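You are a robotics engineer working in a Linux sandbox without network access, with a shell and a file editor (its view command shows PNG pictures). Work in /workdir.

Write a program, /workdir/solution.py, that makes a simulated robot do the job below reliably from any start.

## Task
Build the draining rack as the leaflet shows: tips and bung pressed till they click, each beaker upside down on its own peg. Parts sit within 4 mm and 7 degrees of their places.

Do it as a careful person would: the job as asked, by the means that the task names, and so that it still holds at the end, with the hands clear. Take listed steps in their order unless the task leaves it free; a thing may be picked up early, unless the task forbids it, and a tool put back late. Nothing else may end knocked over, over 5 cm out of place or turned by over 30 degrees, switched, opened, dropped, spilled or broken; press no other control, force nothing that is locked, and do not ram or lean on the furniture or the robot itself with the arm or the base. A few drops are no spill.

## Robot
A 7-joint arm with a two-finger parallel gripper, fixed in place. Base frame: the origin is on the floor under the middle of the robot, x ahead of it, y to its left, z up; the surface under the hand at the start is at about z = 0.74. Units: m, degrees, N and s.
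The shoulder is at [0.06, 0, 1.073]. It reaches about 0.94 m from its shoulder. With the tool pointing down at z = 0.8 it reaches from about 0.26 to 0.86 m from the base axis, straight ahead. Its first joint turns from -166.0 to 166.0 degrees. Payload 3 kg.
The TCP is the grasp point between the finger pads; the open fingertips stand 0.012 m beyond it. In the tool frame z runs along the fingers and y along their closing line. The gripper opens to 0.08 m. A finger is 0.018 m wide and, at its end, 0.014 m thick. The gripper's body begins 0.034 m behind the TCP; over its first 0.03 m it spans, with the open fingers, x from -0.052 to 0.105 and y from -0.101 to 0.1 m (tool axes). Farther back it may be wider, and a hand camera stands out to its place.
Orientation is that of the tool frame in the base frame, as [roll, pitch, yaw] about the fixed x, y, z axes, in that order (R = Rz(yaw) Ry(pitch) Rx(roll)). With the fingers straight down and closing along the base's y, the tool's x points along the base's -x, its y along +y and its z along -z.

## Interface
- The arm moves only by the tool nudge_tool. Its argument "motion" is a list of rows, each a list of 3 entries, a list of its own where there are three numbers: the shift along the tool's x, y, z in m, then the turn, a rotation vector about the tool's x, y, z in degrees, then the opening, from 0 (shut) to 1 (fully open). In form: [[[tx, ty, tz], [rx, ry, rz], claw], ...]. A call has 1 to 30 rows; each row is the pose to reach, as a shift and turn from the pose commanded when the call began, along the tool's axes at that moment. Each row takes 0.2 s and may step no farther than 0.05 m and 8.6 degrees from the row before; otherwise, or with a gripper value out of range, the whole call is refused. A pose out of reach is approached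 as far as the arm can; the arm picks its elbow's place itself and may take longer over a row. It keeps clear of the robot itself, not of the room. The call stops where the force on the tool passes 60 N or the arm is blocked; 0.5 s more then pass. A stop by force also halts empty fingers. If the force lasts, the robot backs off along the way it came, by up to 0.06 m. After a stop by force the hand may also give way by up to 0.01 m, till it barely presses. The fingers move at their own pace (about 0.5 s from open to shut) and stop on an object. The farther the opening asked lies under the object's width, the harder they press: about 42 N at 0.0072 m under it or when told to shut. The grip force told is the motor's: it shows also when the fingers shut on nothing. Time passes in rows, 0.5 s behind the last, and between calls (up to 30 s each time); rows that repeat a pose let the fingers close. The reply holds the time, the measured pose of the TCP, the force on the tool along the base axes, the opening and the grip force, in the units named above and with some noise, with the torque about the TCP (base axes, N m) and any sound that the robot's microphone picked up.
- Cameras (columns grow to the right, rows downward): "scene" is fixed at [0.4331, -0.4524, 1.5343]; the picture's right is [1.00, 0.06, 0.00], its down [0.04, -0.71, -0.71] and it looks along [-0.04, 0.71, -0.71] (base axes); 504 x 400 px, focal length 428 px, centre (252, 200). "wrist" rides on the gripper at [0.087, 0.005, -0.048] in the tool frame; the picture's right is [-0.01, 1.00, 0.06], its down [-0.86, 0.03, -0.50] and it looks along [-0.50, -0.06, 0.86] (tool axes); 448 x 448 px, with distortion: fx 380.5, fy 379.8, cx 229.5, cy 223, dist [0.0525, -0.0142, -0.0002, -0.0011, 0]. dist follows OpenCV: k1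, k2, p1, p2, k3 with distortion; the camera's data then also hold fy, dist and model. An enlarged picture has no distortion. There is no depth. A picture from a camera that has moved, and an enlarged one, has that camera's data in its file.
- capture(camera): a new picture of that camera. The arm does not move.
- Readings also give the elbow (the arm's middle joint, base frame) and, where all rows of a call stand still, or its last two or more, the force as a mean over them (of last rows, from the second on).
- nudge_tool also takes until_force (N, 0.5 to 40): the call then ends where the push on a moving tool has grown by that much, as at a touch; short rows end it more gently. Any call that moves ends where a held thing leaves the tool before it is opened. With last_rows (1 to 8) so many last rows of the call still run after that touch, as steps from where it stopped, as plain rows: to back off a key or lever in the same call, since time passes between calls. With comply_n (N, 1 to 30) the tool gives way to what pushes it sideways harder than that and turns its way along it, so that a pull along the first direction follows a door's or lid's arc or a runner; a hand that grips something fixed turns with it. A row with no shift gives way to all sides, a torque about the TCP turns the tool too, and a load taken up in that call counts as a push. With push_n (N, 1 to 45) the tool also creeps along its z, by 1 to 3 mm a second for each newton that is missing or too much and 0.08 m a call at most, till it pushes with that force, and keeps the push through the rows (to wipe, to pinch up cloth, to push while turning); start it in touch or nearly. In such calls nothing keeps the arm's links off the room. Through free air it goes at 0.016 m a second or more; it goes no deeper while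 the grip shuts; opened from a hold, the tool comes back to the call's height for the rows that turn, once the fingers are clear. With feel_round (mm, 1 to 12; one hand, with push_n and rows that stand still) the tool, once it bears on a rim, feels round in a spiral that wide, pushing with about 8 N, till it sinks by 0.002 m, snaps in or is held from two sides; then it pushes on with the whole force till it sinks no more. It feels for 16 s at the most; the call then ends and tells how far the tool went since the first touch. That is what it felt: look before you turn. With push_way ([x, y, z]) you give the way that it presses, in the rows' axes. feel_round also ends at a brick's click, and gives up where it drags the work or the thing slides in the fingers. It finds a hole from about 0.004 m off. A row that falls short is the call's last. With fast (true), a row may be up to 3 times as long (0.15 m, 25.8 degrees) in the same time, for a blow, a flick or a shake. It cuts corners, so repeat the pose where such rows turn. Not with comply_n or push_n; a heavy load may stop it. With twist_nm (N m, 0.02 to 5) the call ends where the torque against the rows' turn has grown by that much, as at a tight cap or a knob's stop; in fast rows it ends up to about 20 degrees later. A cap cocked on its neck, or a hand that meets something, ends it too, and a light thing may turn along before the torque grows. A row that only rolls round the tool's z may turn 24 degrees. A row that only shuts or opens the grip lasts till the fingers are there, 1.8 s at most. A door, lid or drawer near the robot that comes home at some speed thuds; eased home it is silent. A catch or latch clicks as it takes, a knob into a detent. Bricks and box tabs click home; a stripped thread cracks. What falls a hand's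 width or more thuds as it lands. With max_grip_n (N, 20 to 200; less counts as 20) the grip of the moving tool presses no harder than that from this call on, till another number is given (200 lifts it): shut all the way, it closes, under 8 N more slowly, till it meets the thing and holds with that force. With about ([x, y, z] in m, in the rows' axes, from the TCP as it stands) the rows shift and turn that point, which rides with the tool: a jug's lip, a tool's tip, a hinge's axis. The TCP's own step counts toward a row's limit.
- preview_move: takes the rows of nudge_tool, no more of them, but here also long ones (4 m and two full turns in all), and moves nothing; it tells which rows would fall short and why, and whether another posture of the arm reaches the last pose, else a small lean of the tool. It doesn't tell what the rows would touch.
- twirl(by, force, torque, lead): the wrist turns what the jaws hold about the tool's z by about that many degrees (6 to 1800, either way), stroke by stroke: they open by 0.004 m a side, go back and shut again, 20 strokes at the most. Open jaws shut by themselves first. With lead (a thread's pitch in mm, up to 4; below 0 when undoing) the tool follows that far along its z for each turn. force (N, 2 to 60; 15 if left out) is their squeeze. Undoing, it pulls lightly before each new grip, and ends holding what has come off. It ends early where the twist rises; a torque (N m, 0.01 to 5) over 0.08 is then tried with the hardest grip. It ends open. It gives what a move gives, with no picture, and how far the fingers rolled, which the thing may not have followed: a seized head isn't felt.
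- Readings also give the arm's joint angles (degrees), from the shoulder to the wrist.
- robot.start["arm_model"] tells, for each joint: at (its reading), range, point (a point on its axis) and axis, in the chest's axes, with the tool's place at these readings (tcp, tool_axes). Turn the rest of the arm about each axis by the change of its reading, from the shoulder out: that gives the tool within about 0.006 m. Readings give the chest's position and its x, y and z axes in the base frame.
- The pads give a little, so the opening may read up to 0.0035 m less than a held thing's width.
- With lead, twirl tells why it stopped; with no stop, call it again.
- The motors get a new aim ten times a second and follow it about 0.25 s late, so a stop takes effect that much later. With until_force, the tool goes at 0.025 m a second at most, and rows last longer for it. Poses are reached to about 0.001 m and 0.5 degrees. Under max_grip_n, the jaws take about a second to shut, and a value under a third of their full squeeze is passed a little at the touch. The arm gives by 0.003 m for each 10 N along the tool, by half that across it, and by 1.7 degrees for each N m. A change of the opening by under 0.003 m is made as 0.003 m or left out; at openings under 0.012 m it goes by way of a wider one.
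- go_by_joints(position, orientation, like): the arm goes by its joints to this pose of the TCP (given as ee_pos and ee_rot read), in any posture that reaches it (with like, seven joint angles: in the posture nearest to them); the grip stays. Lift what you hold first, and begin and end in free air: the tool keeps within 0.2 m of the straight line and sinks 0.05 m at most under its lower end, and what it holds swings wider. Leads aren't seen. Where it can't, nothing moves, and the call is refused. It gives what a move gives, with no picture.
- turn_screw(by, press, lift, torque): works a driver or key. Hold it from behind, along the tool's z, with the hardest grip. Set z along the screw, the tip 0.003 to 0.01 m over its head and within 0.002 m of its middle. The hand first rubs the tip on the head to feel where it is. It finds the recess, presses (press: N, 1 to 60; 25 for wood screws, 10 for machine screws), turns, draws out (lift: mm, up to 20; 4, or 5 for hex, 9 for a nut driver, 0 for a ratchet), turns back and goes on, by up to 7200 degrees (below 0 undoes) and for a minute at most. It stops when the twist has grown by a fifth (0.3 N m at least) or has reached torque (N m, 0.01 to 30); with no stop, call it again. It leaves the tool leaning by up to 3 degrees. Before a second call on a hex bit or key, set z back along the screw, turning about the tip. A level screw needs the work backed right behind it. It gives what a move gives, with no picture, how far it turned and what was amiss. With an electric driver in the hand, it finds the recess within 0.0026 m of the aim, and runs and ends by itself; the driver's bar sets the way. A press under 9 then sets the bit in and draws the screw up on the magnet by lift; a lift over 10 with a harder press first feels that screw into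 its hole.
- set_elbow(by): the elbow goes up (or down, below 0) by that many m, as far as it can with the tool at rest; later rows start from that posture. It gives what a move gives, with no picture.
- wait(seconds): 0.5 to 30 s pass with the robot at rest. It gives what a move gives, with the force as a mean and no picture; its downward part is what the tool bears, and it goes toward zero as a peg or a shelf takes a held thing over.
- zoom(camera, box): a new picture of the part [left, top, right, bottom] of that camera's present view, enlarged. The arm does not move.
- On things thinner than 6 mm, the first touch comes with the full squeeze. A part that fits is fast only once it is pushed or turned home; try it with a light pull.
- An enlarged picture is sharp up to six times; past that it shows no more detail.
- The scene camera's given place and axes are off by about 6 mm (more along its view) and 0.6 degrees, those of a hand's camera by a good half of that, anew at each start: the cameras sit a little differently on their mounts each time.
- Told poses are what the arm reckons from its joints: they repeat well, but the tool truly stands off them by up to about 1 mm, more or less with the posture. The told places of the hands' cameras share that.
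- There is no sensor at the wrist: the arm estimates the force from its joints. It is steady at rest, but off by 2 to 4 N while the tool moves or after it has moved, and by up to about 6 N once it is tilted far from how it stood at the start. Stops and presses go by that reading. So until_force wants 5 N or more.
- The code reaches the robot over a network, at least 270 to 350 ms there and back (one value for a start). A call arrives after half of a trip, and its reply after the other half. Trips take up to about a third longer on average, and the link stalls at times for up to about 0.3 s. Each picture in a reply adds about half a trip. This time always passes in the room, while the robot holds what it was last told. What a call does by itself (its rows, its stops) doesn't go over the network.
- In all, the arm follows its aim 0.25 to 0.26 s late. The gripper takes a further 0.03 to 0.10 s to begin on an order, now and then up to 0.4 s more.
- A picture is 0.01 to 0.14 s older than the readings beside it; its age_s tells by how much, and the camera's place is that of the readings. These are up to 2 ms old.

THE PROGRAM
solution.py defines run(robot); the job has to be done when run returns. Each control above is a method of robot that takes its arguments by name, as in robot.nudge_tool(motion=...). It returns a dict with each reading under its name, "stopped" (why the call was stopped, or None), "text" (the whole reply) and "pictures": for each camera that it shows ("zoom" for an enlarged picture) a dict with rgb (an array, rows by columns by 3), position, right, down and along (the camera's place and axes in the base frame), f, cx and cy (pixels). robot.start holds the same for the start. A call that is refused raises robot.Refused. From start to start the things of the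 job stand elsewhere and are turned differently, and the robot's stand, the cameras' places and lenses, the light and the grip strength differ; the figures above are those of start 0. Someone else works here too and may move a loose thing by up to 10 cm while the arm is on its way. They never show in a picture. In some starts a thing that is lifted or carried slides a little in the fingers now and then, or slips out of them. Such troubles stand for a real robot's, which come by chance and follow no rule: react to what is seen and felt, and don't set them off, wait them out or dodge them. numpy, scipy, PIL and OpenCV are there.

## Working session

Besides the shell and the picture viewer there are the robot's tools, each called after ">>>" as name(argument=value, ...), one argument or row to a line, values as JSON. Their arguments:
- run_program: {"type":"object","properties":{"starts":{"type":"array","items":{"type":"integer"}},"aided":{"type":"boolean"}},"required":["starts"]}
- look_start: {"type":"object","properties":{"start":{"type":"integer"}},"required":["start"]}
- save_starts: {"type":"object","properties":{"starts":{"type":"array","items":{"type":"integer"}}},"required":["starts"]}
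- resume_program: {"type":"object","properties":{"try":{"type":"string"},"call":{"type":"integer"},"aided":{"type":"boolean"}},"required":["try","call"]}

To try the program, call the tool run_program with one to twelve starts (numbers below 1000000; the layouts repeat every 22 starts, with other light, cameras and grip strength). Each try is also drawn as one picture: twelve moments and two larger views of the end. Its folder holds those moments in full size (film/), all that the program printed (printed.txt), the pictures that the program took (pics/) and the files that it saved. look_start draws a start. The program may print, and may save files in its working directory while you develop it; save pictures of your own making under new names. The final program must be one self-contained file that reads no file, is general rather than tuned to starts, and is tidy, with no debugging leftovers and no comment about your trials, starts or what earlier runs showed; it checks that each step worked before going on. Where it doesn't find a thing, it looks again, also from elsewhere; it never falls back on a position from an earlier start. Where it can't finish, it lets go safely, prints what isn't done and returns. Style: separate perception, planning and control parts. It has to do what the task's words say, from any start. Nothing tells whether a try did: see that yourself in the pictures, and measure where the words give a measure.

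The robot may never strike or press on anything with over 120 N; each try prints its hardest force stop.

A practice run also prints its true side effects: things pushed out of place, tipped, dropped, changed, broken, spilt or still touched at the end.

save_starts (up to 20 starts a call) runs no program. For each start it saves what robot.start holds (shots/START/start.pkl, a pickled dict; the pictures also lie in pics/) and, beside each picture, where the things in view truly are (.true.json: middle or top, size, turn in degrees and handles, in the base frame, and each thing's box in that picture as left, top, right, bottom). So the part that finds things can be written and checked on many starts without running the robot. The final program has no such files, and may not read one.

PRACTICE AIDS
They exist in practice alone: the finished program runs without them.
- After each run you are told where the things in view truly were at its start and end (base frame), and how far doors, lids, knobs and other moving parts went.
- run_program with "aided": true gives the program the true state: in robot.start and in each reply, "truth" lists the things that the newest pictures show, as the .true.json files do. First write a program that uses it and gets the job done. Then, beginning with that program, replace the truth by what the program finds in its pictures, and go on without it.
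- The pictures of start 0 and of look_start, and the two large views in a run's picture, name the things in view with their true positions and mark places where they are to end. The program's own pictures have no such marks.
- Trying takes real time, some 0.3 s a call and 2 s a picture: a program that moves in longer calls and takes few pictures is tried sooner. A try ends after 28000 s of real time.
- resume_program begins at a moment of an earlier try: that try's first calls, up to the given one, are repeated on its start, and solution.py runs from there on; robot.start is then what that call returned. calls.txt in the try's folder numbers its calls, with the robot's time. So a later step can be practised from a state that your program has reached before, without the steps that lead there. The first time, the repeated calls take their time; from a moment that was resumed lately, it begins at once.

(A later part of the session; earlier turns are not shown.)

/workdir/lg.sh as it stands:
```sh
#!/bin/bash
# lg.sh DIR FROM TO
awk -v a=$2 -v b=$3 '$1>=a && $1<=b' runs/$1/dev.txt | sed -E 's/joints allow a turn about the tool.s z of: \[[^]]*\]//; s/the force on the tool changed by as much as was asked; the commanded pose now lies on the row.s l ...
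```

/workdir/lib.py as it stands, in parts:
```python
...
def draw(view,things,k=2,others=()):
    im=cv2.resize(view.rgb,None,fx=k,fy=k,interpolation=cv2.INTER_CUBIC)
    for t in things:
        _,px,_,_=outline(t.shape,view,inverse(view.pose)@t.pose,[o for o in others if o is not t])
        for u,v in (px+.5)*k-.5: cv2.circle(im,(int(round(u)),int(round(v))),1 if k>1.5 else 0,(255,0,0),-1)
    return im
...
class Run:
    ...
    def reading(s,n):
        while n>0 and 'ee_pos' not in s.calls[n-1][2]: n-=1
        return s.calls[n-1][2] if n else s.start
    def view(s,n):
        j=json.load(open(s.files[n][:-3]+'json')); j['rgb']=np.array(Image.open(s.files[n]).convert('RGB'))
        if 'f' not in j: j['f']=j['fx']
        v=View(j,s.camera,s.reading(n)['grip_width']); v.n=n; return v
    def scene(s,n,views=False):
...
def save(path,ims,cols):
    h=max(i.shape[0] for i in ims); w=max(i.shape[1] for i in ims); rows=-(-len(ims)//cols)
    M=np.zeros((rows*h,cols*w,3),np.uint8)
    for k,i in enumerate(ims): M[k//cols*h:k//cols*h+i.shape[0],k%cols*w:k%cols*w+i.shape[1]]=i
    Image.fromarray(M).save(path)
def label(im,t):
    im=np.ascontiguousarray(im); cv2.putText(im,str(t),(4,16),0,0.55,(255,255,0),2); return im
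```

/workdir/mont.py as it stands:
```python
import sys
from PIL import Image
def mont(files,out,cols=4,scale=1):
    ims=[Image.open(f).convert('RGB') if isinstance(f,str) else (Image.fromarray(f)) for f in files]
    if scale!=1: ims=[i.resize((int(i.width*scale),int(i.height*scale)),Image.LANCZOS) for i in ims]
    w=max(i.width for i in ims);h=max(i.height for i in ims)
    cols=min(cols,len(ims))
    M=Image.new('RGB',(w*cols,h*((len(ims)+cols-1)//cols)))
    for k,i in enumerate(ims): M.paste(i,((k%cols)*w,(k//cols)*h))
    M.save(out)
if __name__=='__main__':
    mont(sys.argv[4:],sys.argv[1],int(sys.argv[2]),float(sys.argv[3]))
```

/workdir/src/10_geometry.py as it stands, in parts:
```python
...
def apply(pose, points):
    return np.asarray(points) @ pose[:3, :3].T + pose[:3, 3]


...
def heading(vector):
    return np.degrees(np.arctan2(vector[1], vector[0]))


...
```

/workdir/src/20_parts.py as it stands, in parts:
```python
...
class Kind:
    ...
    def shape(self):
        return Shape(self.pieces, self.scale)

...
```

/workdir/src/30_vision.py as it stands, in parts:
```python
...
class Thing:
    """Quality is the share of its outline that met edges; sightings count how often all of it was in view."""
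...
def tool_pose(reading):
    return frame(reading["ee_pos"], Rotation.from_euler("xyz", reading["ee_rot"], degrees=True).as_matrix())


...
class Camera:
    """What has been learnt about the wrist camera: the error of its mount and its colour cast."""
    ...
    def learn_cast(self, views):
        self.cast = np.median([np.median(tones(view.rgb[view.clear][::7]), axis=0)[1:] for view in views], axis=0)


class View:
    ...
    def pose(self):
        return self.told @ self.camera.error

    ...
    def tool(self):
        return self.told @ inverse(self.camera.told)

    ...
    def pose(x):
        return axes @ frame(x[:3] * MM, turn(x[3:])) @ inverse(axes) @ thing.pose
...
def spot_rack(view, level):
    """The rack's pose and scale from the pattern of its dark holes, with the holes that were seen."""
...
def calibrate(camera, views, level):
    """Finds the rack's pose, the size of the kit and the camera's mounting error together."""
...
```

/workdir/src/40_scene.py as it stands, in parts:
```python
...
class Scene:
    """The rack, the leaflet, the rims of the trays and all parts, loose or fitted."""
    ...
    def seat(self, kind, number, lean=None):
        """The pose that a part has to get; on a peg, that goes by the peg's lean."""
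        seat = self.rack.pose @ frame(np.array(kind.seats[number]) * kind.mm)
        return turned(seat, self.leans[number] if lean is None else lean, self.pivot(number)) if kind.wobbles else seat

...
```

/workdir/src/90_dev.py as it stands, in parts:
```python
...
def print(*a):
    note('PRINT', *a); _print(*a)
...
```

View /tmp/s.png

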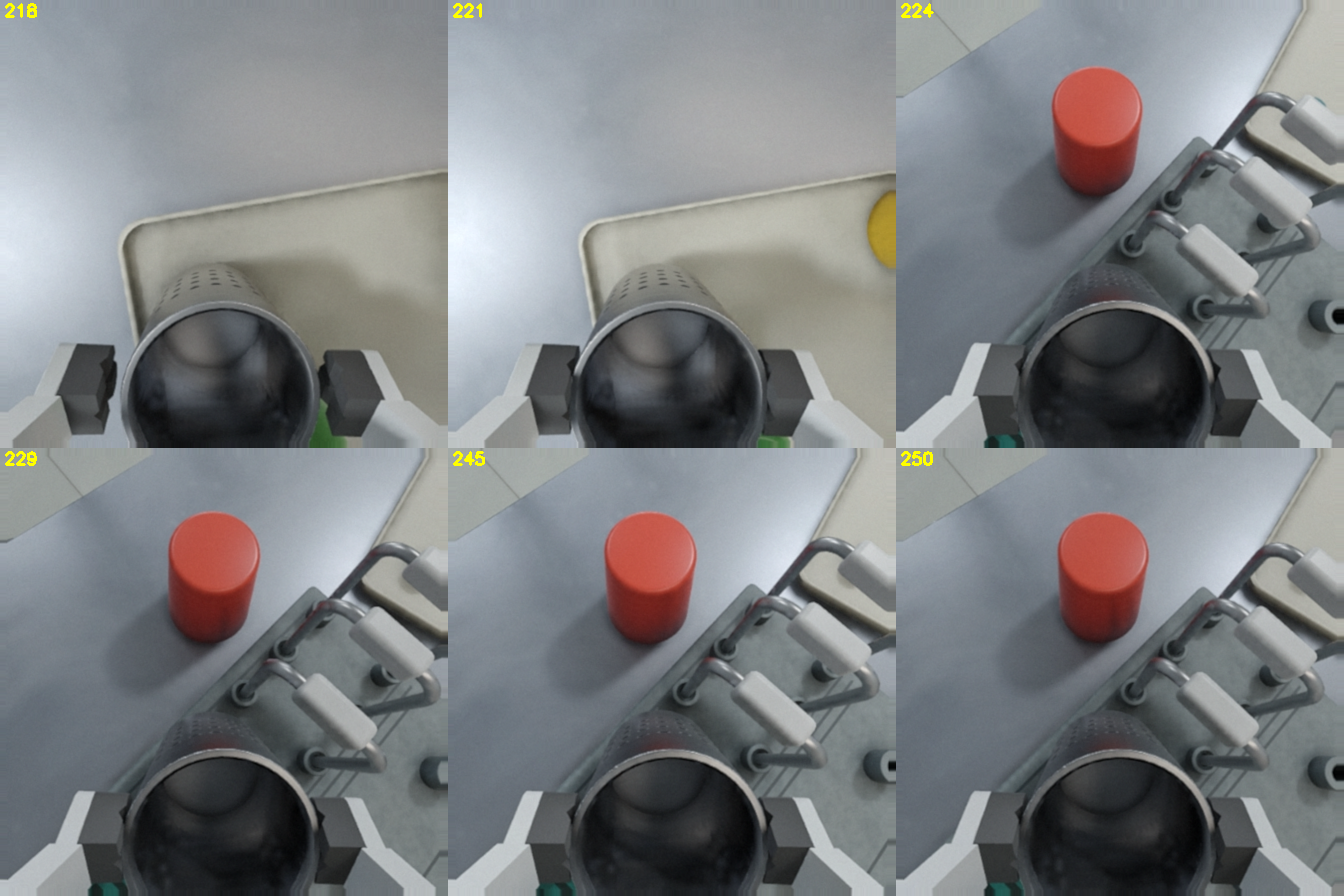

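```bash
cd /workdir && python3 - <<'E'
from lib import *
r=Run('014_start23')
sc=r.scene(224)
print('rack est',sc.rack.middle*1000,heading(sc.rack.pose[:3,0]),'seat',sc.seat(sc.kinds['pot'],0)[:3,3]*1000)
print([ (p.middle*1000) for p in sc.loose if p.kind.name=='pot'])
H={n:p for n,k,p in r.D['held']}
for n in (213,215,218,221,224,229,245,276,278,279,280):
    T=r.calls[n-1][2].get('truth') or []
    if isinstance(T,dict): T=sum(T.values(),[])
    print(n,[(t['name'],t.get('middle'),t.get('turn'),t.get('size')) for t in T if t['name'] in('chopstick pot','rack base')], r.reading(n)['ee_rot'], apply(tool_pose(r.reading(n))@H[n],sc.kinds['pot'].shape.middle)*1000 if n in H else '')
ims=[]
k=sc.kinds['pot']
for n,m in ((224,229),(250,250)):
    v=r.view(n); t=Thing(k.shape,v.tool@H[m],k); ims.append(draw(v,[t,sc.rack],1.6,[t,*sc.fitted.values()]))
save('/tmp/s.png',ims,2)
E
./lg.sh 014_start23 274 290 | cut -c1-200 | grep "hand\|touch\|rack\|SEAT"
```

```text
rack est [466.95 449.61 752.69] -48.887045941524676 seat [427.46 430.47 753.27]
[array([243.03, 848.4 , 777.78])]
213 [('rack base', None, None, [0.308, 0.173, 0.031]), ('chopstick pot', None, None, [0.054, 0.054, 0.077])] [-179.9, 7.1, -80.0] 
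215 [('rack base', None, None, [0.308, 0.173, 0.031]), ('chopstick pot', None, None, [0.054, 0.054, 0.077])] [179.3, -30.3, 41.8] 
218 [('rack base', None, None, [0.308, 0.173, 0.031]), ('chopstick pot', None, None, [0.054, 0.054, 0.077])] [179.6, -29.8, 40.5] 
221 [('rack base', None, None, [0.308, 0.173, 0.031]), ('chopstick pot', None, None, [0.054, 0.054, 0.077])] [179.6, -29.8, 40.5] [243.52 848.42 808.61]
224 [('rack base', None, None, [0.308, 0.173, 0.031]), ('chopstick pot', None, None, [0.054, 0.054, 0.077])] [179.7, -43.6, 171.3] [428.43 430.47 819.05]
229 [('rack base', None, None, [0.308, 0.173, 0.031]), ('chopstick pot', None, None, [0.054, 0.054, 0.077])] [179.3, -43.7, 173.6] [427.31 429.04 815.84]
245 [('rack base', None, None, [0.308, 0.173, 0.031]), ('chopstick pot', None, None, [0.054, 0.054, 0.077])] [179.2, -43.8, 171.8] [427.74 430.66 819.28]
276 [('rack base', None, None, [0.308, 0.173, 0.031]), ('chopstick pot', None, None, [0.054, 0.054, 0.077])] [-169.9, -27.4, 34.2] [237.93 861.94 812.13]
278 [('rack base', None, None, [0.308, 0.173, 0.031]), ('chopstick pot', None, None, [0.054, 0.054, 0.077])] [-179.9, -29.4, 171.3] 
279 [('rack base', None, None, [0.308, 0.173, 0.031]), ('chopstick pot', None, None, [0.054, 0.054, 0.077])] [-179.9, -29.4, 171.3] [428.78 431.53 819.46]
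280 [('rack base', None, None, [0.308, 0.173, 0.031]), ('chopstick pot', None, None, [0.054, 0.054, 0.077])] [-179.9, -29.4, 171.4] 
276 hand pot w 53.3 | [1. 0.1 0.5] [-0.1 0.4 -0. ] q 0.79 | [1.1 0.1 0.4] [-0. 0.5 -0.1] q 0.78 | [1.5 0.1 -0.2] [-0.1 0.3 -0.1] q 0.81
279 hand pot w 53.3 | [0.2 -0.2 -0. ] [0.2 -0. 0.1] q 0.78 | [0.5 -0.2 -0.5] [0.1 -0.1 0.1] q 0.79 | [-13.4 0.3 -13. ] [-0.1 -13.8 0.1] q 0.84
279 rack [0.3 -0.1 -0.5] [-0. -0. 0.1] q 0.70 s 0.32
281 touch [0.8 0.8 0.1] [-0.3 0.2 0.2]
287 rack [-0.3 0.1 0.2] [0. -0. -0.1] q 0.61 s 1.16
287 SEATED pot 0 True q 0.67 [0.8 -0.1 0.1] tilt 0.0
```

View /tmp/s.png

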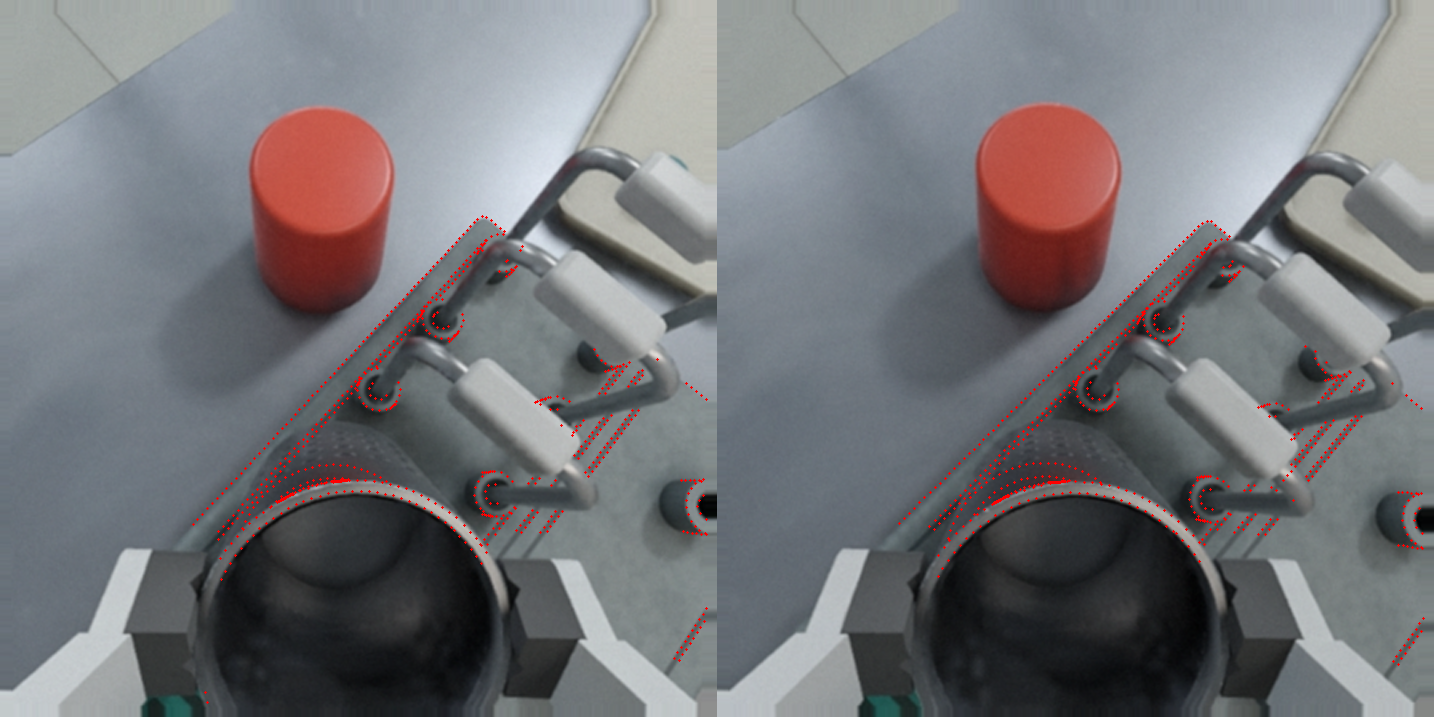

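```bash
cd /workdir && cat > hands.py <<'E'
import sys,re,glob,numpy as np
N=0
for d in sys.argv[1:]:
    for l in open(d+'/dev.txt'):
        if ' hand ' in l and 'PRINT' not in l:
            N+=1
            q=[float(x) for x in re.findall(r'q (\d\.\d+)',l)]
            V=[np.array([float(x) for x in re.findall(r'-?\d+\.\d*',p)][:6]) for p in l.split('|')[1:]]
            sc=[q[0],q[1]-(.04 if np.linalg.norm((V[1]-V[0])[:3])>2.5 else .15),q[2]-(.14 if np.linalg.norm((V[2]-V[0])[3:])>5 else .27)]; k=sc.index(max(sc))
            if k or q[0]<.5: print(d[-8:],k,re.sub(r' +',' ',l.strip()).replace('[ ','['))
print(N)
E
python3 hands.py runs/014*; grep -B3 "doesn't sit" runs/014_start2[57]/dev.txt | cut -c10-170
```

```text
_start23 2 221 hand pot w 52.5 | [0.7 -0.1 0.3] [0.1 0.5 0. ] q 0.76 | [0.9 -0.2 0.1] [0.1 0.5 0. ] q 0.77 | [-13.3 -0.3 -13.5] [0.2 -14. 0.1] q 0.91
_start24 1 164 hand hoop w 11.0 | [-0.2 -0.1 0. ] [0. -0.1 -0.3] q 0.71 | [-0.5 -0. 2.9] [-0. -0.3 -0.4] q 0.76 | [-2.1 0.1 2.6] [-0. -1.8 -0.6] q 0.79
_start24 1 561 hand beaker w 46.4 | [1.1 -0.6 1.1] [0.5 1.3 0.5] q 0.55 | [-3.7 -0.8 7.8] [0.4 1.5 0.3] q 0.82 | [-3.4 -0.8 7.6] [0.6 2.6 0.5] q 0.82
_start25 1 108 hand grate w 10.3 | [0.6 -0.2 2.3] [0.2 -0.1 0.1] q 0.72 | [-0. -0.1 3. ] [0.2 -0.3 0.1] q 0.89 | [-0.1 -0.1 3. ] [0.2 -0.8 0. ] q 0.90
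_start28 2 59 hand dish w 2.0 | [1.1 0.3 0.4] [-0.1 0.8 0.3] q 0.47 | [-0.7 0.4 2.2] [-0. -0.1 -0.1] q 0.63 | [-3.1 0.4 7.8] [-0.1 7.8 -0.2] q 0.78
_start28 2 80 hand dish w 2.0 | [0. 0.2 0. ] [0. 0.2 -0. ] q 0.74 | [0.1 0.2 -0. ] [-0. 0.3 0. ] q 0.74 | [9.5 0.3 6.5] [-0.1 20.1 -0.1] q 0.90
_start28 2 101 hand dish w 2.0 | [0.2 0.1 0.1] [-0. 0.1 -0.1] q 0.73 | [-0.1 0.2 0.4] [0. 0.1 -0.2] q 0.74 | [9.6 0.2 6.6] [0. 20.1 -0.1] q 0.88
_start29 0 249 hand peg w 12.2 | [-0.1 0.1 0. ] [-0.1 -0.1 0. ] q 0.49 | [-0.3 0.1 0.2] [-0.1 -0.1 0. ] q 0.51 | [-4.3 0.2 5.3] [-0. -2.3 0. ] q 0.52
_start29 0 275 hand peg w 12.4 | [-0.2 0.2 0. ] [0. -0.1 0. ] q 0.48 | [-0.3 0.2 0.1] [0. -0.2 0. ] q 0.48 | [-0.8 0.1 0.7] [0.1 -0.5 0. ] q 0.49
_start30 1 158 hand hoop w 10.2 | [-0. 0.3 -0. ] [-0.3 -0. -0.3] q 0.60 | [-0.2 0.7 17.5] [-0.4 -0.1 0.1] q 0.67 | [-4.6 0.4 5.4] [-0.1 -6.9 -0.4] q 0.74
_start30 2 386 hand tip w 20.1 | [0.2 0.2 0.1] [-0. 0. 0.] q 0.19 | [-0.6 0.1 2.4] [0. 0. -0.] q 0.35 | [-7.3 0.6 5.4] [-0.2 -20.6 0. ] q 0.40
_start32 1 257 hand insert w 15.7 | [-0.3 -0.1 0.1] [-0. 0.2 -0. ] q 0.72 | [-2.1 -0. 3.7] [-0.1 -1.1 -0. ] q 0.79 | [-2.4 -0. 3.9] [-0.2 -2.3 -0. ] q 0.81
_start33 1 220 hand insert w 13.3 | [0. 0.2 0.4] [-0. 0.3 -0. ] q 0.57 | [-2.7 0.2 4.9] [-0. -1.5 0. ] q 0.70 | [-3. 0.2 5.4] [-0. -2.7 0. ] q 0.72
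428
start25/dev.txt-490 rack [0.1 0.1 0. ] [-0.  -0.  -0.1] q 0.68 s 0.91
start25/dev.txt-490 update beaker True 2 [ 4.7 -1.7 -0.7] [-1.6 -2.5 -0.6] q 0.79 z 53.2 tilt 0.3
start25/dev.txt-490 SEATED beaker 2 False q 0.79 [ 7.  -0.2  0. ] tilt 0.3
start25/dev.txt:490 PRINT Setback at the beaker: the beaker doesn't sit right

start25/dev.txt-510 rack [-0.1  0.3  0.5] [0. 0. 0.] q 0.64 s 0.89
start25/dev.txt-510 update beaker True 2 [ 1.5 -0.9 -0.4] [-1.  -1.5  1.4] q 0.66 z 52.8 tilt 0.8
start25/dev.txt-510 SEATED beaker 2 False q 0.66 [ 4.1 -0.8  0. ] tilt 0.8
start25/dev.txt:510 PRINT Setback at the beaker: the beaker doesn't sit right

start27/dev.txt-479 rack [0.  0.2 0. ] [ 0.  -0.   0.1] q 0.71 s 0.58
start27/dev.txt-479 update beaker True 2 [-2.7  1.4 -0.3] [1.  1.6 0.6] q 0.73 z 56.8 tilt 0.5
start27/dev.txt-479 SEATED beaker 0 False q 0.73 [ 3.8 -0.4  0. ] tilt 0.5
start27/dev.txt:479 PRINT Setback at the beaker: the beaker doesn't sit right
```

```bash
cd /workdir && ./lg.sh 014_start25 476 530 | cut -c1-190 | grep -v "go_by\| rack "; grep -h "SEATED beaker" runs/014*/dev.txt | awk '{printf "%s %s %s %s %s %s| ", $8,$9,$10,$11,$12,$13} END{print ""}'
```

```text
476 > nudge 8 {'until_force': 8} t905 [798.1 314.5 800.9] F [-0.4 2.3 0.8] w56.3 g0 j3 21
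477 update beaker True 3 [0.1 0.1 0.1] [0.2 -0. 1.4] q 0.80 z -0.0 tilt 0.2
478 > nudge 2 {'max_grip_n': 20} t908 [798.1 314.6 801.1] F [-0.4 2.3 0.9] w45.5 g17 j3 21
479 > nudge 5 t910 [798.3 314.7 831.1] F [-0.6 0.7 -1.8] w45.5 g17 j3 22
480 hand beaker w 45.5 | [0. 0.5 -0.2] [-0.1 0.1 0. ] q 0.95 | [0.2 0.5 -0.6] [-0.1 0.3 0. ] q 0.98 | [0.4 0.5 -0.6] [-0.2 0.8 0. ] q 0.98
481 > nudge 17 t915 [578.5 -80.9 930. ] F [0.3 -0.3 -1.1] w45.5 g17 j3 39
482 hand beaker w 45.5 | [0.3 -0. -0.2] [0.1 0.1 -0. ] q 0.81 | [0.5 -0. -0.5] [0.1 0.4 -0. ] q 0.82 | [0.6 -0.1 -0.8] [0.2 -0.1 0. ] q 0.83
483 > nudge 2 t917 [578.7 -81.9 922.9] F [-1.1 0.6 0. ] w45.5 g17 j3 38
484 > nudge 18 {'until_force': 7} t921 [578.6 -81.3 854.8] F [-0.3 0.9 1.4] w45.5 g17 j3 34 stopped in row 17: TOUCH
484 touch [0.6 0.5 0.5] [-0.2 0.1 -0. ]
485 > nudge 2 t923 [578.1 -81.6 854.5] F [0.3 -0.3 -0.6] w55.4 g0 j3 34
486 > nudge 6 t925 [577.9 -81.9 915.9] F [-0.3 0.8 -0.8] w55.4 g0 j3 38
488 > nudge 2 t927 [578.3 -81.6 945.2] F [0.3 0.9 0.4] w55.4 g0 j3 39
490 update beaker True 2 [4.7 -1.7 -0.7] [-1.6 -2.5 -0.6] q 0.79 z 53.2 tilt 0.3
490 SEATED beaker 2 False q 0.79 [7. -0.2 0. ] tilt 0.3
490 PRINT Setback at the beaker: the beaker doesn't sit right
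491 > nudge 6 t933 [538.4 -135.7 1034.5] F [-0.8 1.5 -2.7] w55.4 g0 j3 11
491 TAKE beaker [581. -82.3 832.6] Seat tilt 0>3 cost 0.0 pitch 0 w 47 real 1268
494 > nudge 12 t941 [580.8 -82.5 909.2] F [0.4 0.3 1.1] w55.4 g0 j3 -1
495 update beaker True 2 [0.3 0.1 -0.2] [-0. 0. 0.8] q 0.76 z 53.0 tilt 0.4
496 > nudge 4 t943 [581.2 -82.1 884.3] F [-0.3 -0.1 1.1] w55.4 g0 j3 -1
497 > nudge 8 {'until_force': 8} t946 [581.8 -82.2 854.9] F [-0.5 0.3 -0.9] w55.4 g0 j3 -1
498 update beaker True 3 [-0.2 0. 0.2] [0. 0.1 -0.5] q 0.70 z 53.2 tilt 0.3
499 > nudge 2 {'max_grip_n': 20} t949 [581.7 -82.1 855. ] F [0.4 0.8 -0.8] w46.0 g17 j3 -0
500 > nudge 5 t951 [581.4 -82.2 885.3] F [-0.5 0. -2.3] w46.0 g17 j3 -0
501 hand beaker w 46.0 | [0.5 0.5 -0.2] [0.1 0.3 -0. ] q 0.78 | [1.3 0.5 -1.5] [0.1 1.1 -0. ] q 0.89 | [1.4 0.5 -1.1] [0.2 1.6 -0.1] q 0.93
502 > nudge 5 t953 [578.9 -82.5 930.1] F [-0.3 0.8 -0.1] w46.0 g16 j3 -0
503 hand beaker w 46.0 | [0.1 0. -0.1] [0.1 -0. -0. ] q 0.79 | [0.8 -0. -1.3] [-0. 0.9 -0. ] q 0.86 | [0.8 -0. -0.6] [0. 1.7 0.1] q 0.90
504 > nudge 2 t955 [579.5 -82.7 923.9] F [-0.5 -0.1 -0.4] w46.0 g17 j3 -0
505 > nudge 18 {'until_force': 7} t960 [579.6 -83.2 854.9] F [0.2 0. 2.8] w46.0 g17 j3 -0 stopped in row 18: TOUCH
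505 touch [0.7 -0.6 0.1] [-0.1 -0. -0. ]
506 > nudge 2 t961 [579.4 -82.8 854.9] F [-0.3 0.4 0.4] w55.9 g0 j3 -0
507 > nudge 6 t963 [579. -82.4 915.9] F [-0.9 1.1 -1. ] w55.9 g0 j3 -0
509 > nudge 13 t968 [530.8 -34.1 993.3] F [-0.1 0.8 -0.4] w55.9 g0 j3 1
510 update beaker True 2 [1.5 -0.9 -0.4] [-1. -1.5 1.4] q 0.66 z 52.8 tilt 0.8
510 SEATED beaker 2 False q 0.66 [4.1 -0.8 0. ] tilt 0.8
510 PRINT Setback at the beaker: the beaker doesn't sit right
511 > nudge 6 t971 [531.5 -34.2 1033.5] F [-2.3 1.9 -2.8] w55.9 g0 j3 1
511 TAKE beaker [578.3 -83. 832.5] Seat tilt 1>3 cost 0.0 pitch 0 w 47 real 1309
512 > nudge 2 t972 [531.6 -34.3 992.6] F [-0.6 1.2 1.6] w55.9 g0 j3 1
514 > nudge 11 t976 [577.9 -82.3 909.2] F [0.6 0.7 0.3] w55.9 g0 j3 -1
515 update beaker True 2 [0.5 -0.1 0.1] [0.1 -0.2 -2.4] q 0.76 z 53.0 tilt 0.7
516 > nudge 4 t978 [578.1 -82.8 884.5] F [-1.3 2.6 2.1] w55.9 g0 j3 -1
517 > nudge 8 {'until_force': 8} t981 [578.2 -83.1 855.6] F [-1.2 1.3 1.1] w55.9 g0 j3 -1
518 update beaker True 3 [-0.2 0.1 0.1] [-0. 0.2 -1.8] q 0.74 z 53.0 tilt 0.8
519 > nudge 2 {'max_grip_n': 20} t984 [578.2 -83.1 855.5] F [-1.3 1.3 1.3] w45.3 g17 j3 -1
520 > nudge 5 t986 [578.2 -83.1 885.5] F [-1.8 0.3 -2. ] w45.3 g17 j3 -1
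521 hand beaker w 45.3 | [0.3 0.7 -0.2] [-0.1 0.1 -0.1] q 0.82 | [1.2 0.7 -1.5] [-0.1 1. 0. ] q 0.92 | [1.2 0.7 -1.3] [-0.2 1.4 0. ] q 0.95
522 > nudge 6 t989 [577.4 -82.4 931.7] F [-1.2 1.1 0.3] w45.3 g17 j3 -0
523 hand beaker w 45.3 | [0.2 0.1 -0.1] [0. 0.1 -0. ] q 0.79 | [0.9 0.1 -1.3] [-0.1 0.9 0.1] q 0.85 | [0.8 0.1 -0.5] [-0.1 2. 0.1] q 0.90
524 > nudge 2 t991 [577.5 -82.1 923.8] F [-0.5 1.3 1.9] w45.3 g17 j3 -0
525 > nudge 18 {'until_force': 7} t995 [577.9 -83.1 855.4] F [0.2 1. 1.2] w45.3 g17 j3 -0 stopped in row 18: TOUCH
525 touch [-0. -0.1 0.1] [-0.1 -0.3 -0.1]
526 > nudge 2 t997 [576.7 -82.3 855.6] F [1.2 1.3 0. ] w55.4 g0 j3 -0
527 > nudge 6 t999 [577. -82.4 915.5] F [-0.4 2.1 -1.6] w55.4 g0 j3 -0
529 > nudge 12 t1003 [530.5 -33.1 994.1] F [1.5 -0.1 -1.9] w55.4 g0 j3 1
530 update beaker True 2 [1.3 -0.8 -0.2] [-0.7 -1.1 0.6] q 0.75 z 52.9 tilt 1.1
530 SEATED beaker 2 True q 0.75 [2.6 -0.3 0. ] tilt 1.1
530 TAKE beaker [585.6 295.1 783.7] Seat tilt 0>0 cost 0.0 pitch 0 w 47 real 1351
[1. 0.1 0. ] tilt 0.8| [ 0.6 -0.2 0. ] tilt| [ 1.8 -0. 0. ] tilt| [ 0.9 -0.3 0. ] tilt| [1.4 0.1 0. ] tilt 0.4| [1.4 0.1 0. ] tilt 0.6| [0.5 1.2 0. ] tilt 0.1| [ 0.8 -0.2 0. ] tilt| [ 1.5 -0.6 0. ] tilt| [ 2.4 -0.3 0. ] tilt| [ 7. -0.2 0. ] tilt| [ 4.1 -0.8 0. ] tilt| [ 2.6 -0.3 0. ] tilt| [ 1.8 -0. 0. ] tilt| [ 3.8 -0.4 0. ] tilt| [ 1.2 -0.2 0. ] tilt| [3.5 0.3 0. ] tilt 0.8| [ 0.3 -0.2 0. ] tilt| [ 0.6 -0. 0. ] tilt| [ 0.1 -0. 0. ] tilt| [0.6 0.1 0. ] tilt 0.5| [2. 0.3 0. ] tilt 0.0| [1.6 0.2 0. ] tilt 0.4| [ 2.1 -0.3 0. ] tilt| [1. 0.3 0. ] tilt 0.2| [0.7 0.1 0. ] tilt 0.2| [1. 0.1 0. ] tilt 0.1| [ 1.2 -0.2 0. ] tilt| [ 1.1 -0.4 0. ] tilt| [ 0.6 -0.4 0. ] tilt| [ 0.4 -0.3 0. ] tilt| [ 1. -0.4 0. ] tilt| [ 1.8 -0.3 0. ] tilt| [ 1.7 -0.1 0. ] tilt| [1. 0.3 0. ] tilt 0.5| 
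```

```bash
cd /workdir && cat > finals.py <<'E'
from lib import *
import re
for d in sys.argv[1:]:
    r=Run(d); last={}
    if not r.states: continue
    S=r.states[0]['scale']; T=[]
    for n in r.shots[-3:]:
        t=r.calls[n-1][2].get('truth') or []
        T+= sum(t.values(),[]) if isinstance(t,dict) else t
    mid=lambda t:np.array([v for k,v in t.items() if k in('middle','top','at','position','centre','center')][0])
    b=[t for t in T if t['name']=='rack base']
    txt=open(r.d+'/dev.txt').read()
    print(d[-7:],*[k+' '+' '.join(re.findall(r'SEATED %s \d True.*tilt (\S+)'%k,txt)) for k in('peg','tip','beaker')],sep=' | ',end='  ')
    if not b: print(); continue
    rack=r.states[-1]['rack']; seen=set()
    for t in T:
        if ('beaker' in t['name']) and tuple(mid(t)) not in seen:
            seen.add(tuple(mid(t))); p=rack[:3,:3].T@(mid(t)-mid(b[0]))*1000
            k=np.argmin([abs(p[0]-x*S) for x,_ in PEG_SOCKETS]); print('%d:%.1f'%(k,gap(p,np.array(PEG_SOCKETS[k])*S)),end=' ')
    print()
print(T[:1])
E
python3 finals.py runs/014*
```

```text
start23 | peg 0.5 0.6 0.7 0.3 | tip 0.5 1.0 1.1 0.2 | beaker 0.8 0.2 0.7 0.5  0:0.3 1:0.5 2:2.0 3:0.9 
start24 | peg 0.7 0.9 0.4 0.5 | tip 1.7 1.1 0.7 0.7 | beaker 0.4 0.6 0.1 0.3  0:1.6 1:1.3 2:0.7 3:1.3 
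start25 | peg 0.9 0.2 0.9 0.6 | tip 0.4 1.9 3.0 0.6 | beaker 0.4 0.8 1.1 0.4  0:0.6 1:1.4 2:3.2 3:1.5 
start26 | peg 0.5 0.8 0.6 0.8 | tip 1.0 0.8 0.9 | beaker   0:139.3 0:347.3 0:270.8 0:277.9 
start27 | peg 0.4 0.5 0.4 0.5 | tip 1.5 0.4 0.9 0.4 | beaker 1.6 0.8 0.3 0.7  0:3.1 1:2.7 2:0.2 3:0.7 
start28 | peg  | tip  | beaker   3:363.9 3:457.6 0:516.9 3:420.1 
start29 | peg 0.4 0.1 0.9 0.3 | tip 0.7 1.3 1.6 1.2 | beaker 0.1 0.5 0.0 0.4  0:0.6 1:0.9 2:2.4 3:1.2 
start30 | peg 0.8 0.5 0.5 0.6 | tip 1.9 | beaker   0:498.0 0:759.8 0:496.9 0:562.8 
start32 | peg 0.7 0.5 0.5 0.4 | tip 1.3 1.2 1.0 1.4 | beaker 0.2 0.2 0.2 0.1  0:2.5 1:1.2 2:0.4 3:1.6 
start33 | peg 0.6 0.4 0.4 0.3 | tip 0.9 0.2 0.4 0.6 | beaker 0.1 0.3 0.5 0.8  0:1.6 1:1.3 2:0.4 3:0.6 
start35 | peg 0.6 0.5 0.7 0.6 | tip 1.0 0.8 0.6 1.0 | beaker 0.5 0.5 0.3 0.5  0:0.8 1:2.0 2:1.1 3:0.8 
[{'name': 'rack base', 'centre': [0.461, 0.399, 0.761], 'size': [0.33, 0.186, 0.033], 'yaw': -135.0, 'tilt': 0, 'foot_top_z': [0.745, 0.778]}]
```

```bash
cd /workdir && python3 - <<'E'
import re,glob
for d in sorted(glob.glob('runs/014*')):
    kind=None
    for l in open(d+'/dev.txt'):
        l=re.sub(r' +',' ',l.strip()).replace('[ ','[')
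        if ' TAKE ' in l: kind=l.split()[2]; out=[]
        if kind=='tip':
            if re.match(r'\d+ peg ',l): out=[re.findall(r'\[.*?\]',l)[1]]
            if ' pressed ' in l: out.append('P'+''.join(re.findall(r'\[.*?\]',l)))
            if ' rack ' in l: rk=re.findall(r'\[.*?\]',l)[0]
            if ' update tip' in l: up=''.join(re.findall(r'\[.*?\]',l))
            if 'SEATED' in l and float(l.split()[-1])>1.35: print(d[-2:],l.split()[0],*out,'rack',rk,'upd',up,l.split()[-1])
E
```

```text
24 417 [-0.2 0.6 0. ] P[1.1 -0. 0. ][0.1 0.1 0.2] rack [0.4 -0.4 -0.2] upd [-0.3 0.1 0.1][-0.8 0.8 -1.1] 1.7
25 382 [-0.2 0.1 0. ] P[0. -0. -5.5][-0. -0.3 0.1] rack [0.2 0. -0.5] upd [0.4 -0. 4.8][-1.4 1.3 0.1] 1.9
25 405 [-0.1 0.7 0. ] P[-0.3 0.1 -0.3][-0.1 -0.2 0. ] rack [0.3 0.1 -0.2] upd [2.6 -2.5 0.3][0.9 2.5 -1.4] 3.0
27 365 [-0.3 0.4 0. ] P[0.1 0.6 -0.6][-0.1 0.1 -0.1] rack [0.3 0.3 0. ] upd [-4. 0.1 0.6][-0.7 -1.5 0.1] 1.5
29 413 [-0.8 0.9 0. ] P[1.2 0.3 -0.3][-0. 0. 0.1] rack [0.2 0.5 -0.5] upd [-0.5 -0. 0.6][0.9 0.8 -1.3] 1.6
30 355 [-0.4 0.8 0. ] P[0.5 0.2 -0.4][-0.1 -0.1 0.1] rack [-0.3 -0.2 0.1] upd [-0.3 -0.4 0. ][-1. 0.4 -0.5] 1.9
32 471 [-0.1 0.3 0. ] P[0. 0.3 -0.7][-0.1 -0.1 -0.1] rack [-0.1 -0.4 -0.4] upd [-0.3 -0.7 -0.1][-1. -0.9 -0. ] 1.4
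```

```bash
cd /workdir && ./lg.sh 014_start25 394 405 | cut -c1-150;  ./lg.sh 014_start27 355 365 | cut -c1-150; ./lg.sh 014_start27 470 500 | cut -c1-150 | grep "touch\|update\|SEAT"; python3 - <<'E'
from lib import *
ims=[]
for d,ns,k in (('014_start25',(403,405,482,488,490),2),('014_start27',(363,365,471),0)):
    r=Run(d)
    for n in ns:
        n=min(r.shots,key=lambda m:abs(m-n)); sc=r.scene(n); v=r.view(n)
        T=[Thing(sc.kinds[a].shape,sc.seat(sc.kinds[a],k,0*Z)) for a in('peg','tip')]
        ims.append(label(draw(v,T,1,T),n))
save('/tmp/s.png',ims,4)
E
```

```text
394 hand tip w 17.6 | [0. 0.2 -0. ] [0. 0. 0.] q 0.80 | [0. 0.2 -0. ] [0. 0. 0.] q 0.79 | [0.8 0.2 -0.5] [0.1 0.7 0. ] q 0.80
394 rack [-0.1 -0. 0.4] [-0. -0. -0.1] q 0.85 s 0.48
394 peg [-0.1 1.1 0. ] [-0.1 0.7 0. ] q 0.64
395 > nudge 2 t761 [575.6 -79.7 879.4] F [-0.4 -0.1 1.5] w17.6 g28 j3 7
396 > nudge 7 {'until_force': 7} t763 [576.6 -79.8 870.6] F [-0.6 0.9 1.4] w17.6 g28 j3 7 stopped in row 6: TOUCH
396 touch [0.4 0.1 6.7] [-0.2 -0. 0. ]
397 > nudge 3 t764 [576.4 -79.5 869.4] F [-0.5 0.5 11. ] w17.6 g28 j3 7
398 > nudge 3 t766 [577.4 -80.3 867.4] F [-0.4 0.9 19.7] w17.6 g28 j3 7
399 > nudge 3 t767 [577.1 -79.5 863.2] F [-3.4 3.3 27.2] w17.6 g28 j3 7 heard: snap
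400 > nudge 3 t768 [575.9 -79.8 863.6] F [0.4 1.9 5. ] w17.6 g28 j3 7
400 pressed [-0.3 0.1 -0.3] [-0.1 -0.2 0. ] True
401 > nudge 2 t770 [576.1 -79.6 862.2] F [-0.5 1.3 0.7] w27.7 g0 j3 6
402 > nudge 6 t772 [575.7 -79.2 910.5] F [0.6 0. -1.5] w27.7 g0 j3 7
404 > nudge 12 t776 [601.7 -141.9 1015.4] F [-0.7 0.5 -2.5] w27.7 g0 j3 10
405 rack [0.3 0.1 -0.2] [-0. -0. 0.] q 0.71 s 1.14
405 update tip True 2 [2.6 -2.5 0.3] [0.9 2.5 -1.4] q 0.76 z 100.7 tilt 3.0
405 SEATED tip 2 True q 0.76 [0.1 0.2 1.2] tilt 3.0
405 TAKE tip [646.9 260.3 758.4] Seat tilt 2>1 cost 6.7 pitch 10 w 19 real 1091
355 > nudge 7 {'until_force': 7} t697 [510.7 456.7 860.9] F [-0.2 0.4 -1. ] w18.5 g49 j3 -4 heard: snap stopped in row 6: TOUCH
355 touch [0.2 0.4 2.4] [-0.2 0.2 -0.1]
356 > nudge 3 t698 [510.5 456.6 857.8] F [-0.3 0.2 6. ] w18.5 g49 j3 -4
357 > nudge 3 t700 [511.3 457.5 857.9] F [-1.6 -0.8 15.4] w18.5 g49 j3 -4
358 > nudge 3 t701 [511.2 457.5 857.7] F [-2. -0.6 23. ] w18.5 g49 j3 -4
359 > nudge 3 t703 [510.9 457.2 857.7] F [-2.1 0. 24.9] w18.5 g49 j3 -4
360 > nudge 4 t704 [510.6 456.9 857.9] F [-0.1 0.8 0.7] w18.5 g49 j3 -4
360 pressed [0.1 0.6 -0.6] [-0.1 0.1 -0.1] True
361 > nudge 2 t706 [510.6 456.8 857.9] F [0. 0.8 0. ] w29.5 g0 j3 -4
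362 > nudge 6 t708 [510.7 456.6 906.2] F [-1.1 1.4 -0.9] w29.5 g0 j3 -3
364 > nudge 11 t712 [579.5 447. 1002.3] F [-0.3 0.4 -0.7] w29.5 g0 j3 7
365 rack [0.3 0.3 0. ] [0. -0. 0.1] q 0.71 s 0.72
365 update tip True 2 [-4. 0.1 0.6] [-0.7 -1.5 0.1] q 0.82 z 107.7 tilt 1.5
365 SEATED tip 0 True q 0.82 [0.1 0. 1.3] tilt 1.5
365 TAKE tip [244.5 592.3 745.7] Seat tilt 3>1 cost 3.5 pitch 0 w 20 real 1027
474 touch [1.6 1. -0.1] [0.1 0.3 0.2]
479 update beaker True 2 [-2.7 1.4 -0.3] [1. 1.6 0.6] q 0.73 z 56.8 tilt 0.5
479 SEATED beaker 0 False q 0.73 [3.8 -0.4 0. ] tilt 0.5
484 update beaker True 2 [-0.1 -0.1 -0.3] [-0.2 -0.1 0.5] q 0.76 z 56.6 tilt 0.5
487 update beaker True 3 [0.2 0.1 0.2] [0.1 -0. -1.5] q 0.69 z 56.7 tilt 0.5
494 touch [-0. 0.2 -0.2] [-0. -0.1 0.2]
499 update beaker True 2 [-0.8 -0. -0.1] [0.4 0.7 -2. ] q 0.72 z 56.2 tilt 1.6
499 SEATED beaker 0 True q 0.72 [1.2 -0.2 0. ] tilt 1.6
```

View /tmp/s.png

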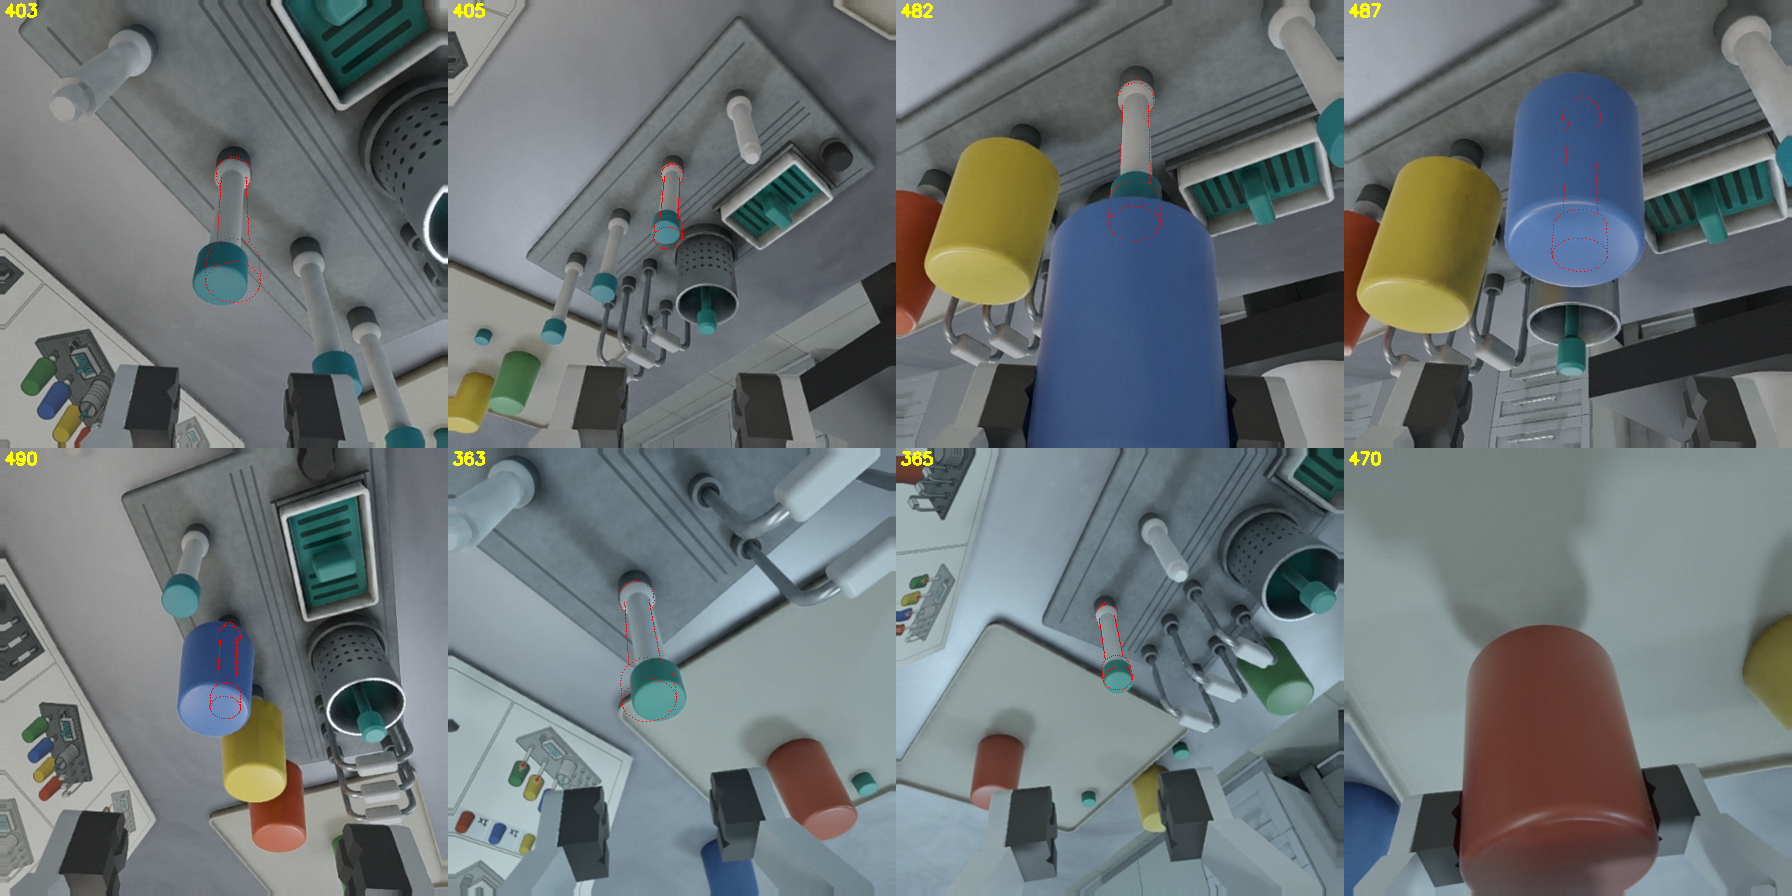

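```bash
cd /workdir && cat > t_leaf.py <<'E'
from lib import *
def prep(d):
    r=Run(d); r.camera=Camera(r.start)
    for i,n in enumerate(r.shots):
        if spot_rack(r.view(n),0.74): break
    views=[]
    for n in r.shots[i+1:i+15]:
        if r.calls[n-2][0]!='go_by_joints' or r.calls[n-3][0]!='capture': break
        views.append(r.view(n))
    r.camera.learn_cast(views)
    sc=Scene(*calibrate(r.camera,views,0.74),r.kin.shoulder)
    return r,sc,views
if __name__=='__main__':
    r,sc,views=prep(sys.argv[1])
    print(sc.rack.middle,sc.rack.quality,len(views))
    save('/tmp/s.png',[cv2.resize(label(v.rgb,v.n),None,fx=.62,fy=.62,interpolation=cv2.INTER_AREA) for v in views]+[cv2.resize(r.start['pictures']['scene']['rgb'],None,fx=.55,fy=.55,interpolation=cv2.INTER_AREA)],5)
E
python3 t_leaf.py 014_start34
```

```text
[0.51 0.38 0.75] 0.6112764326668523 14
```

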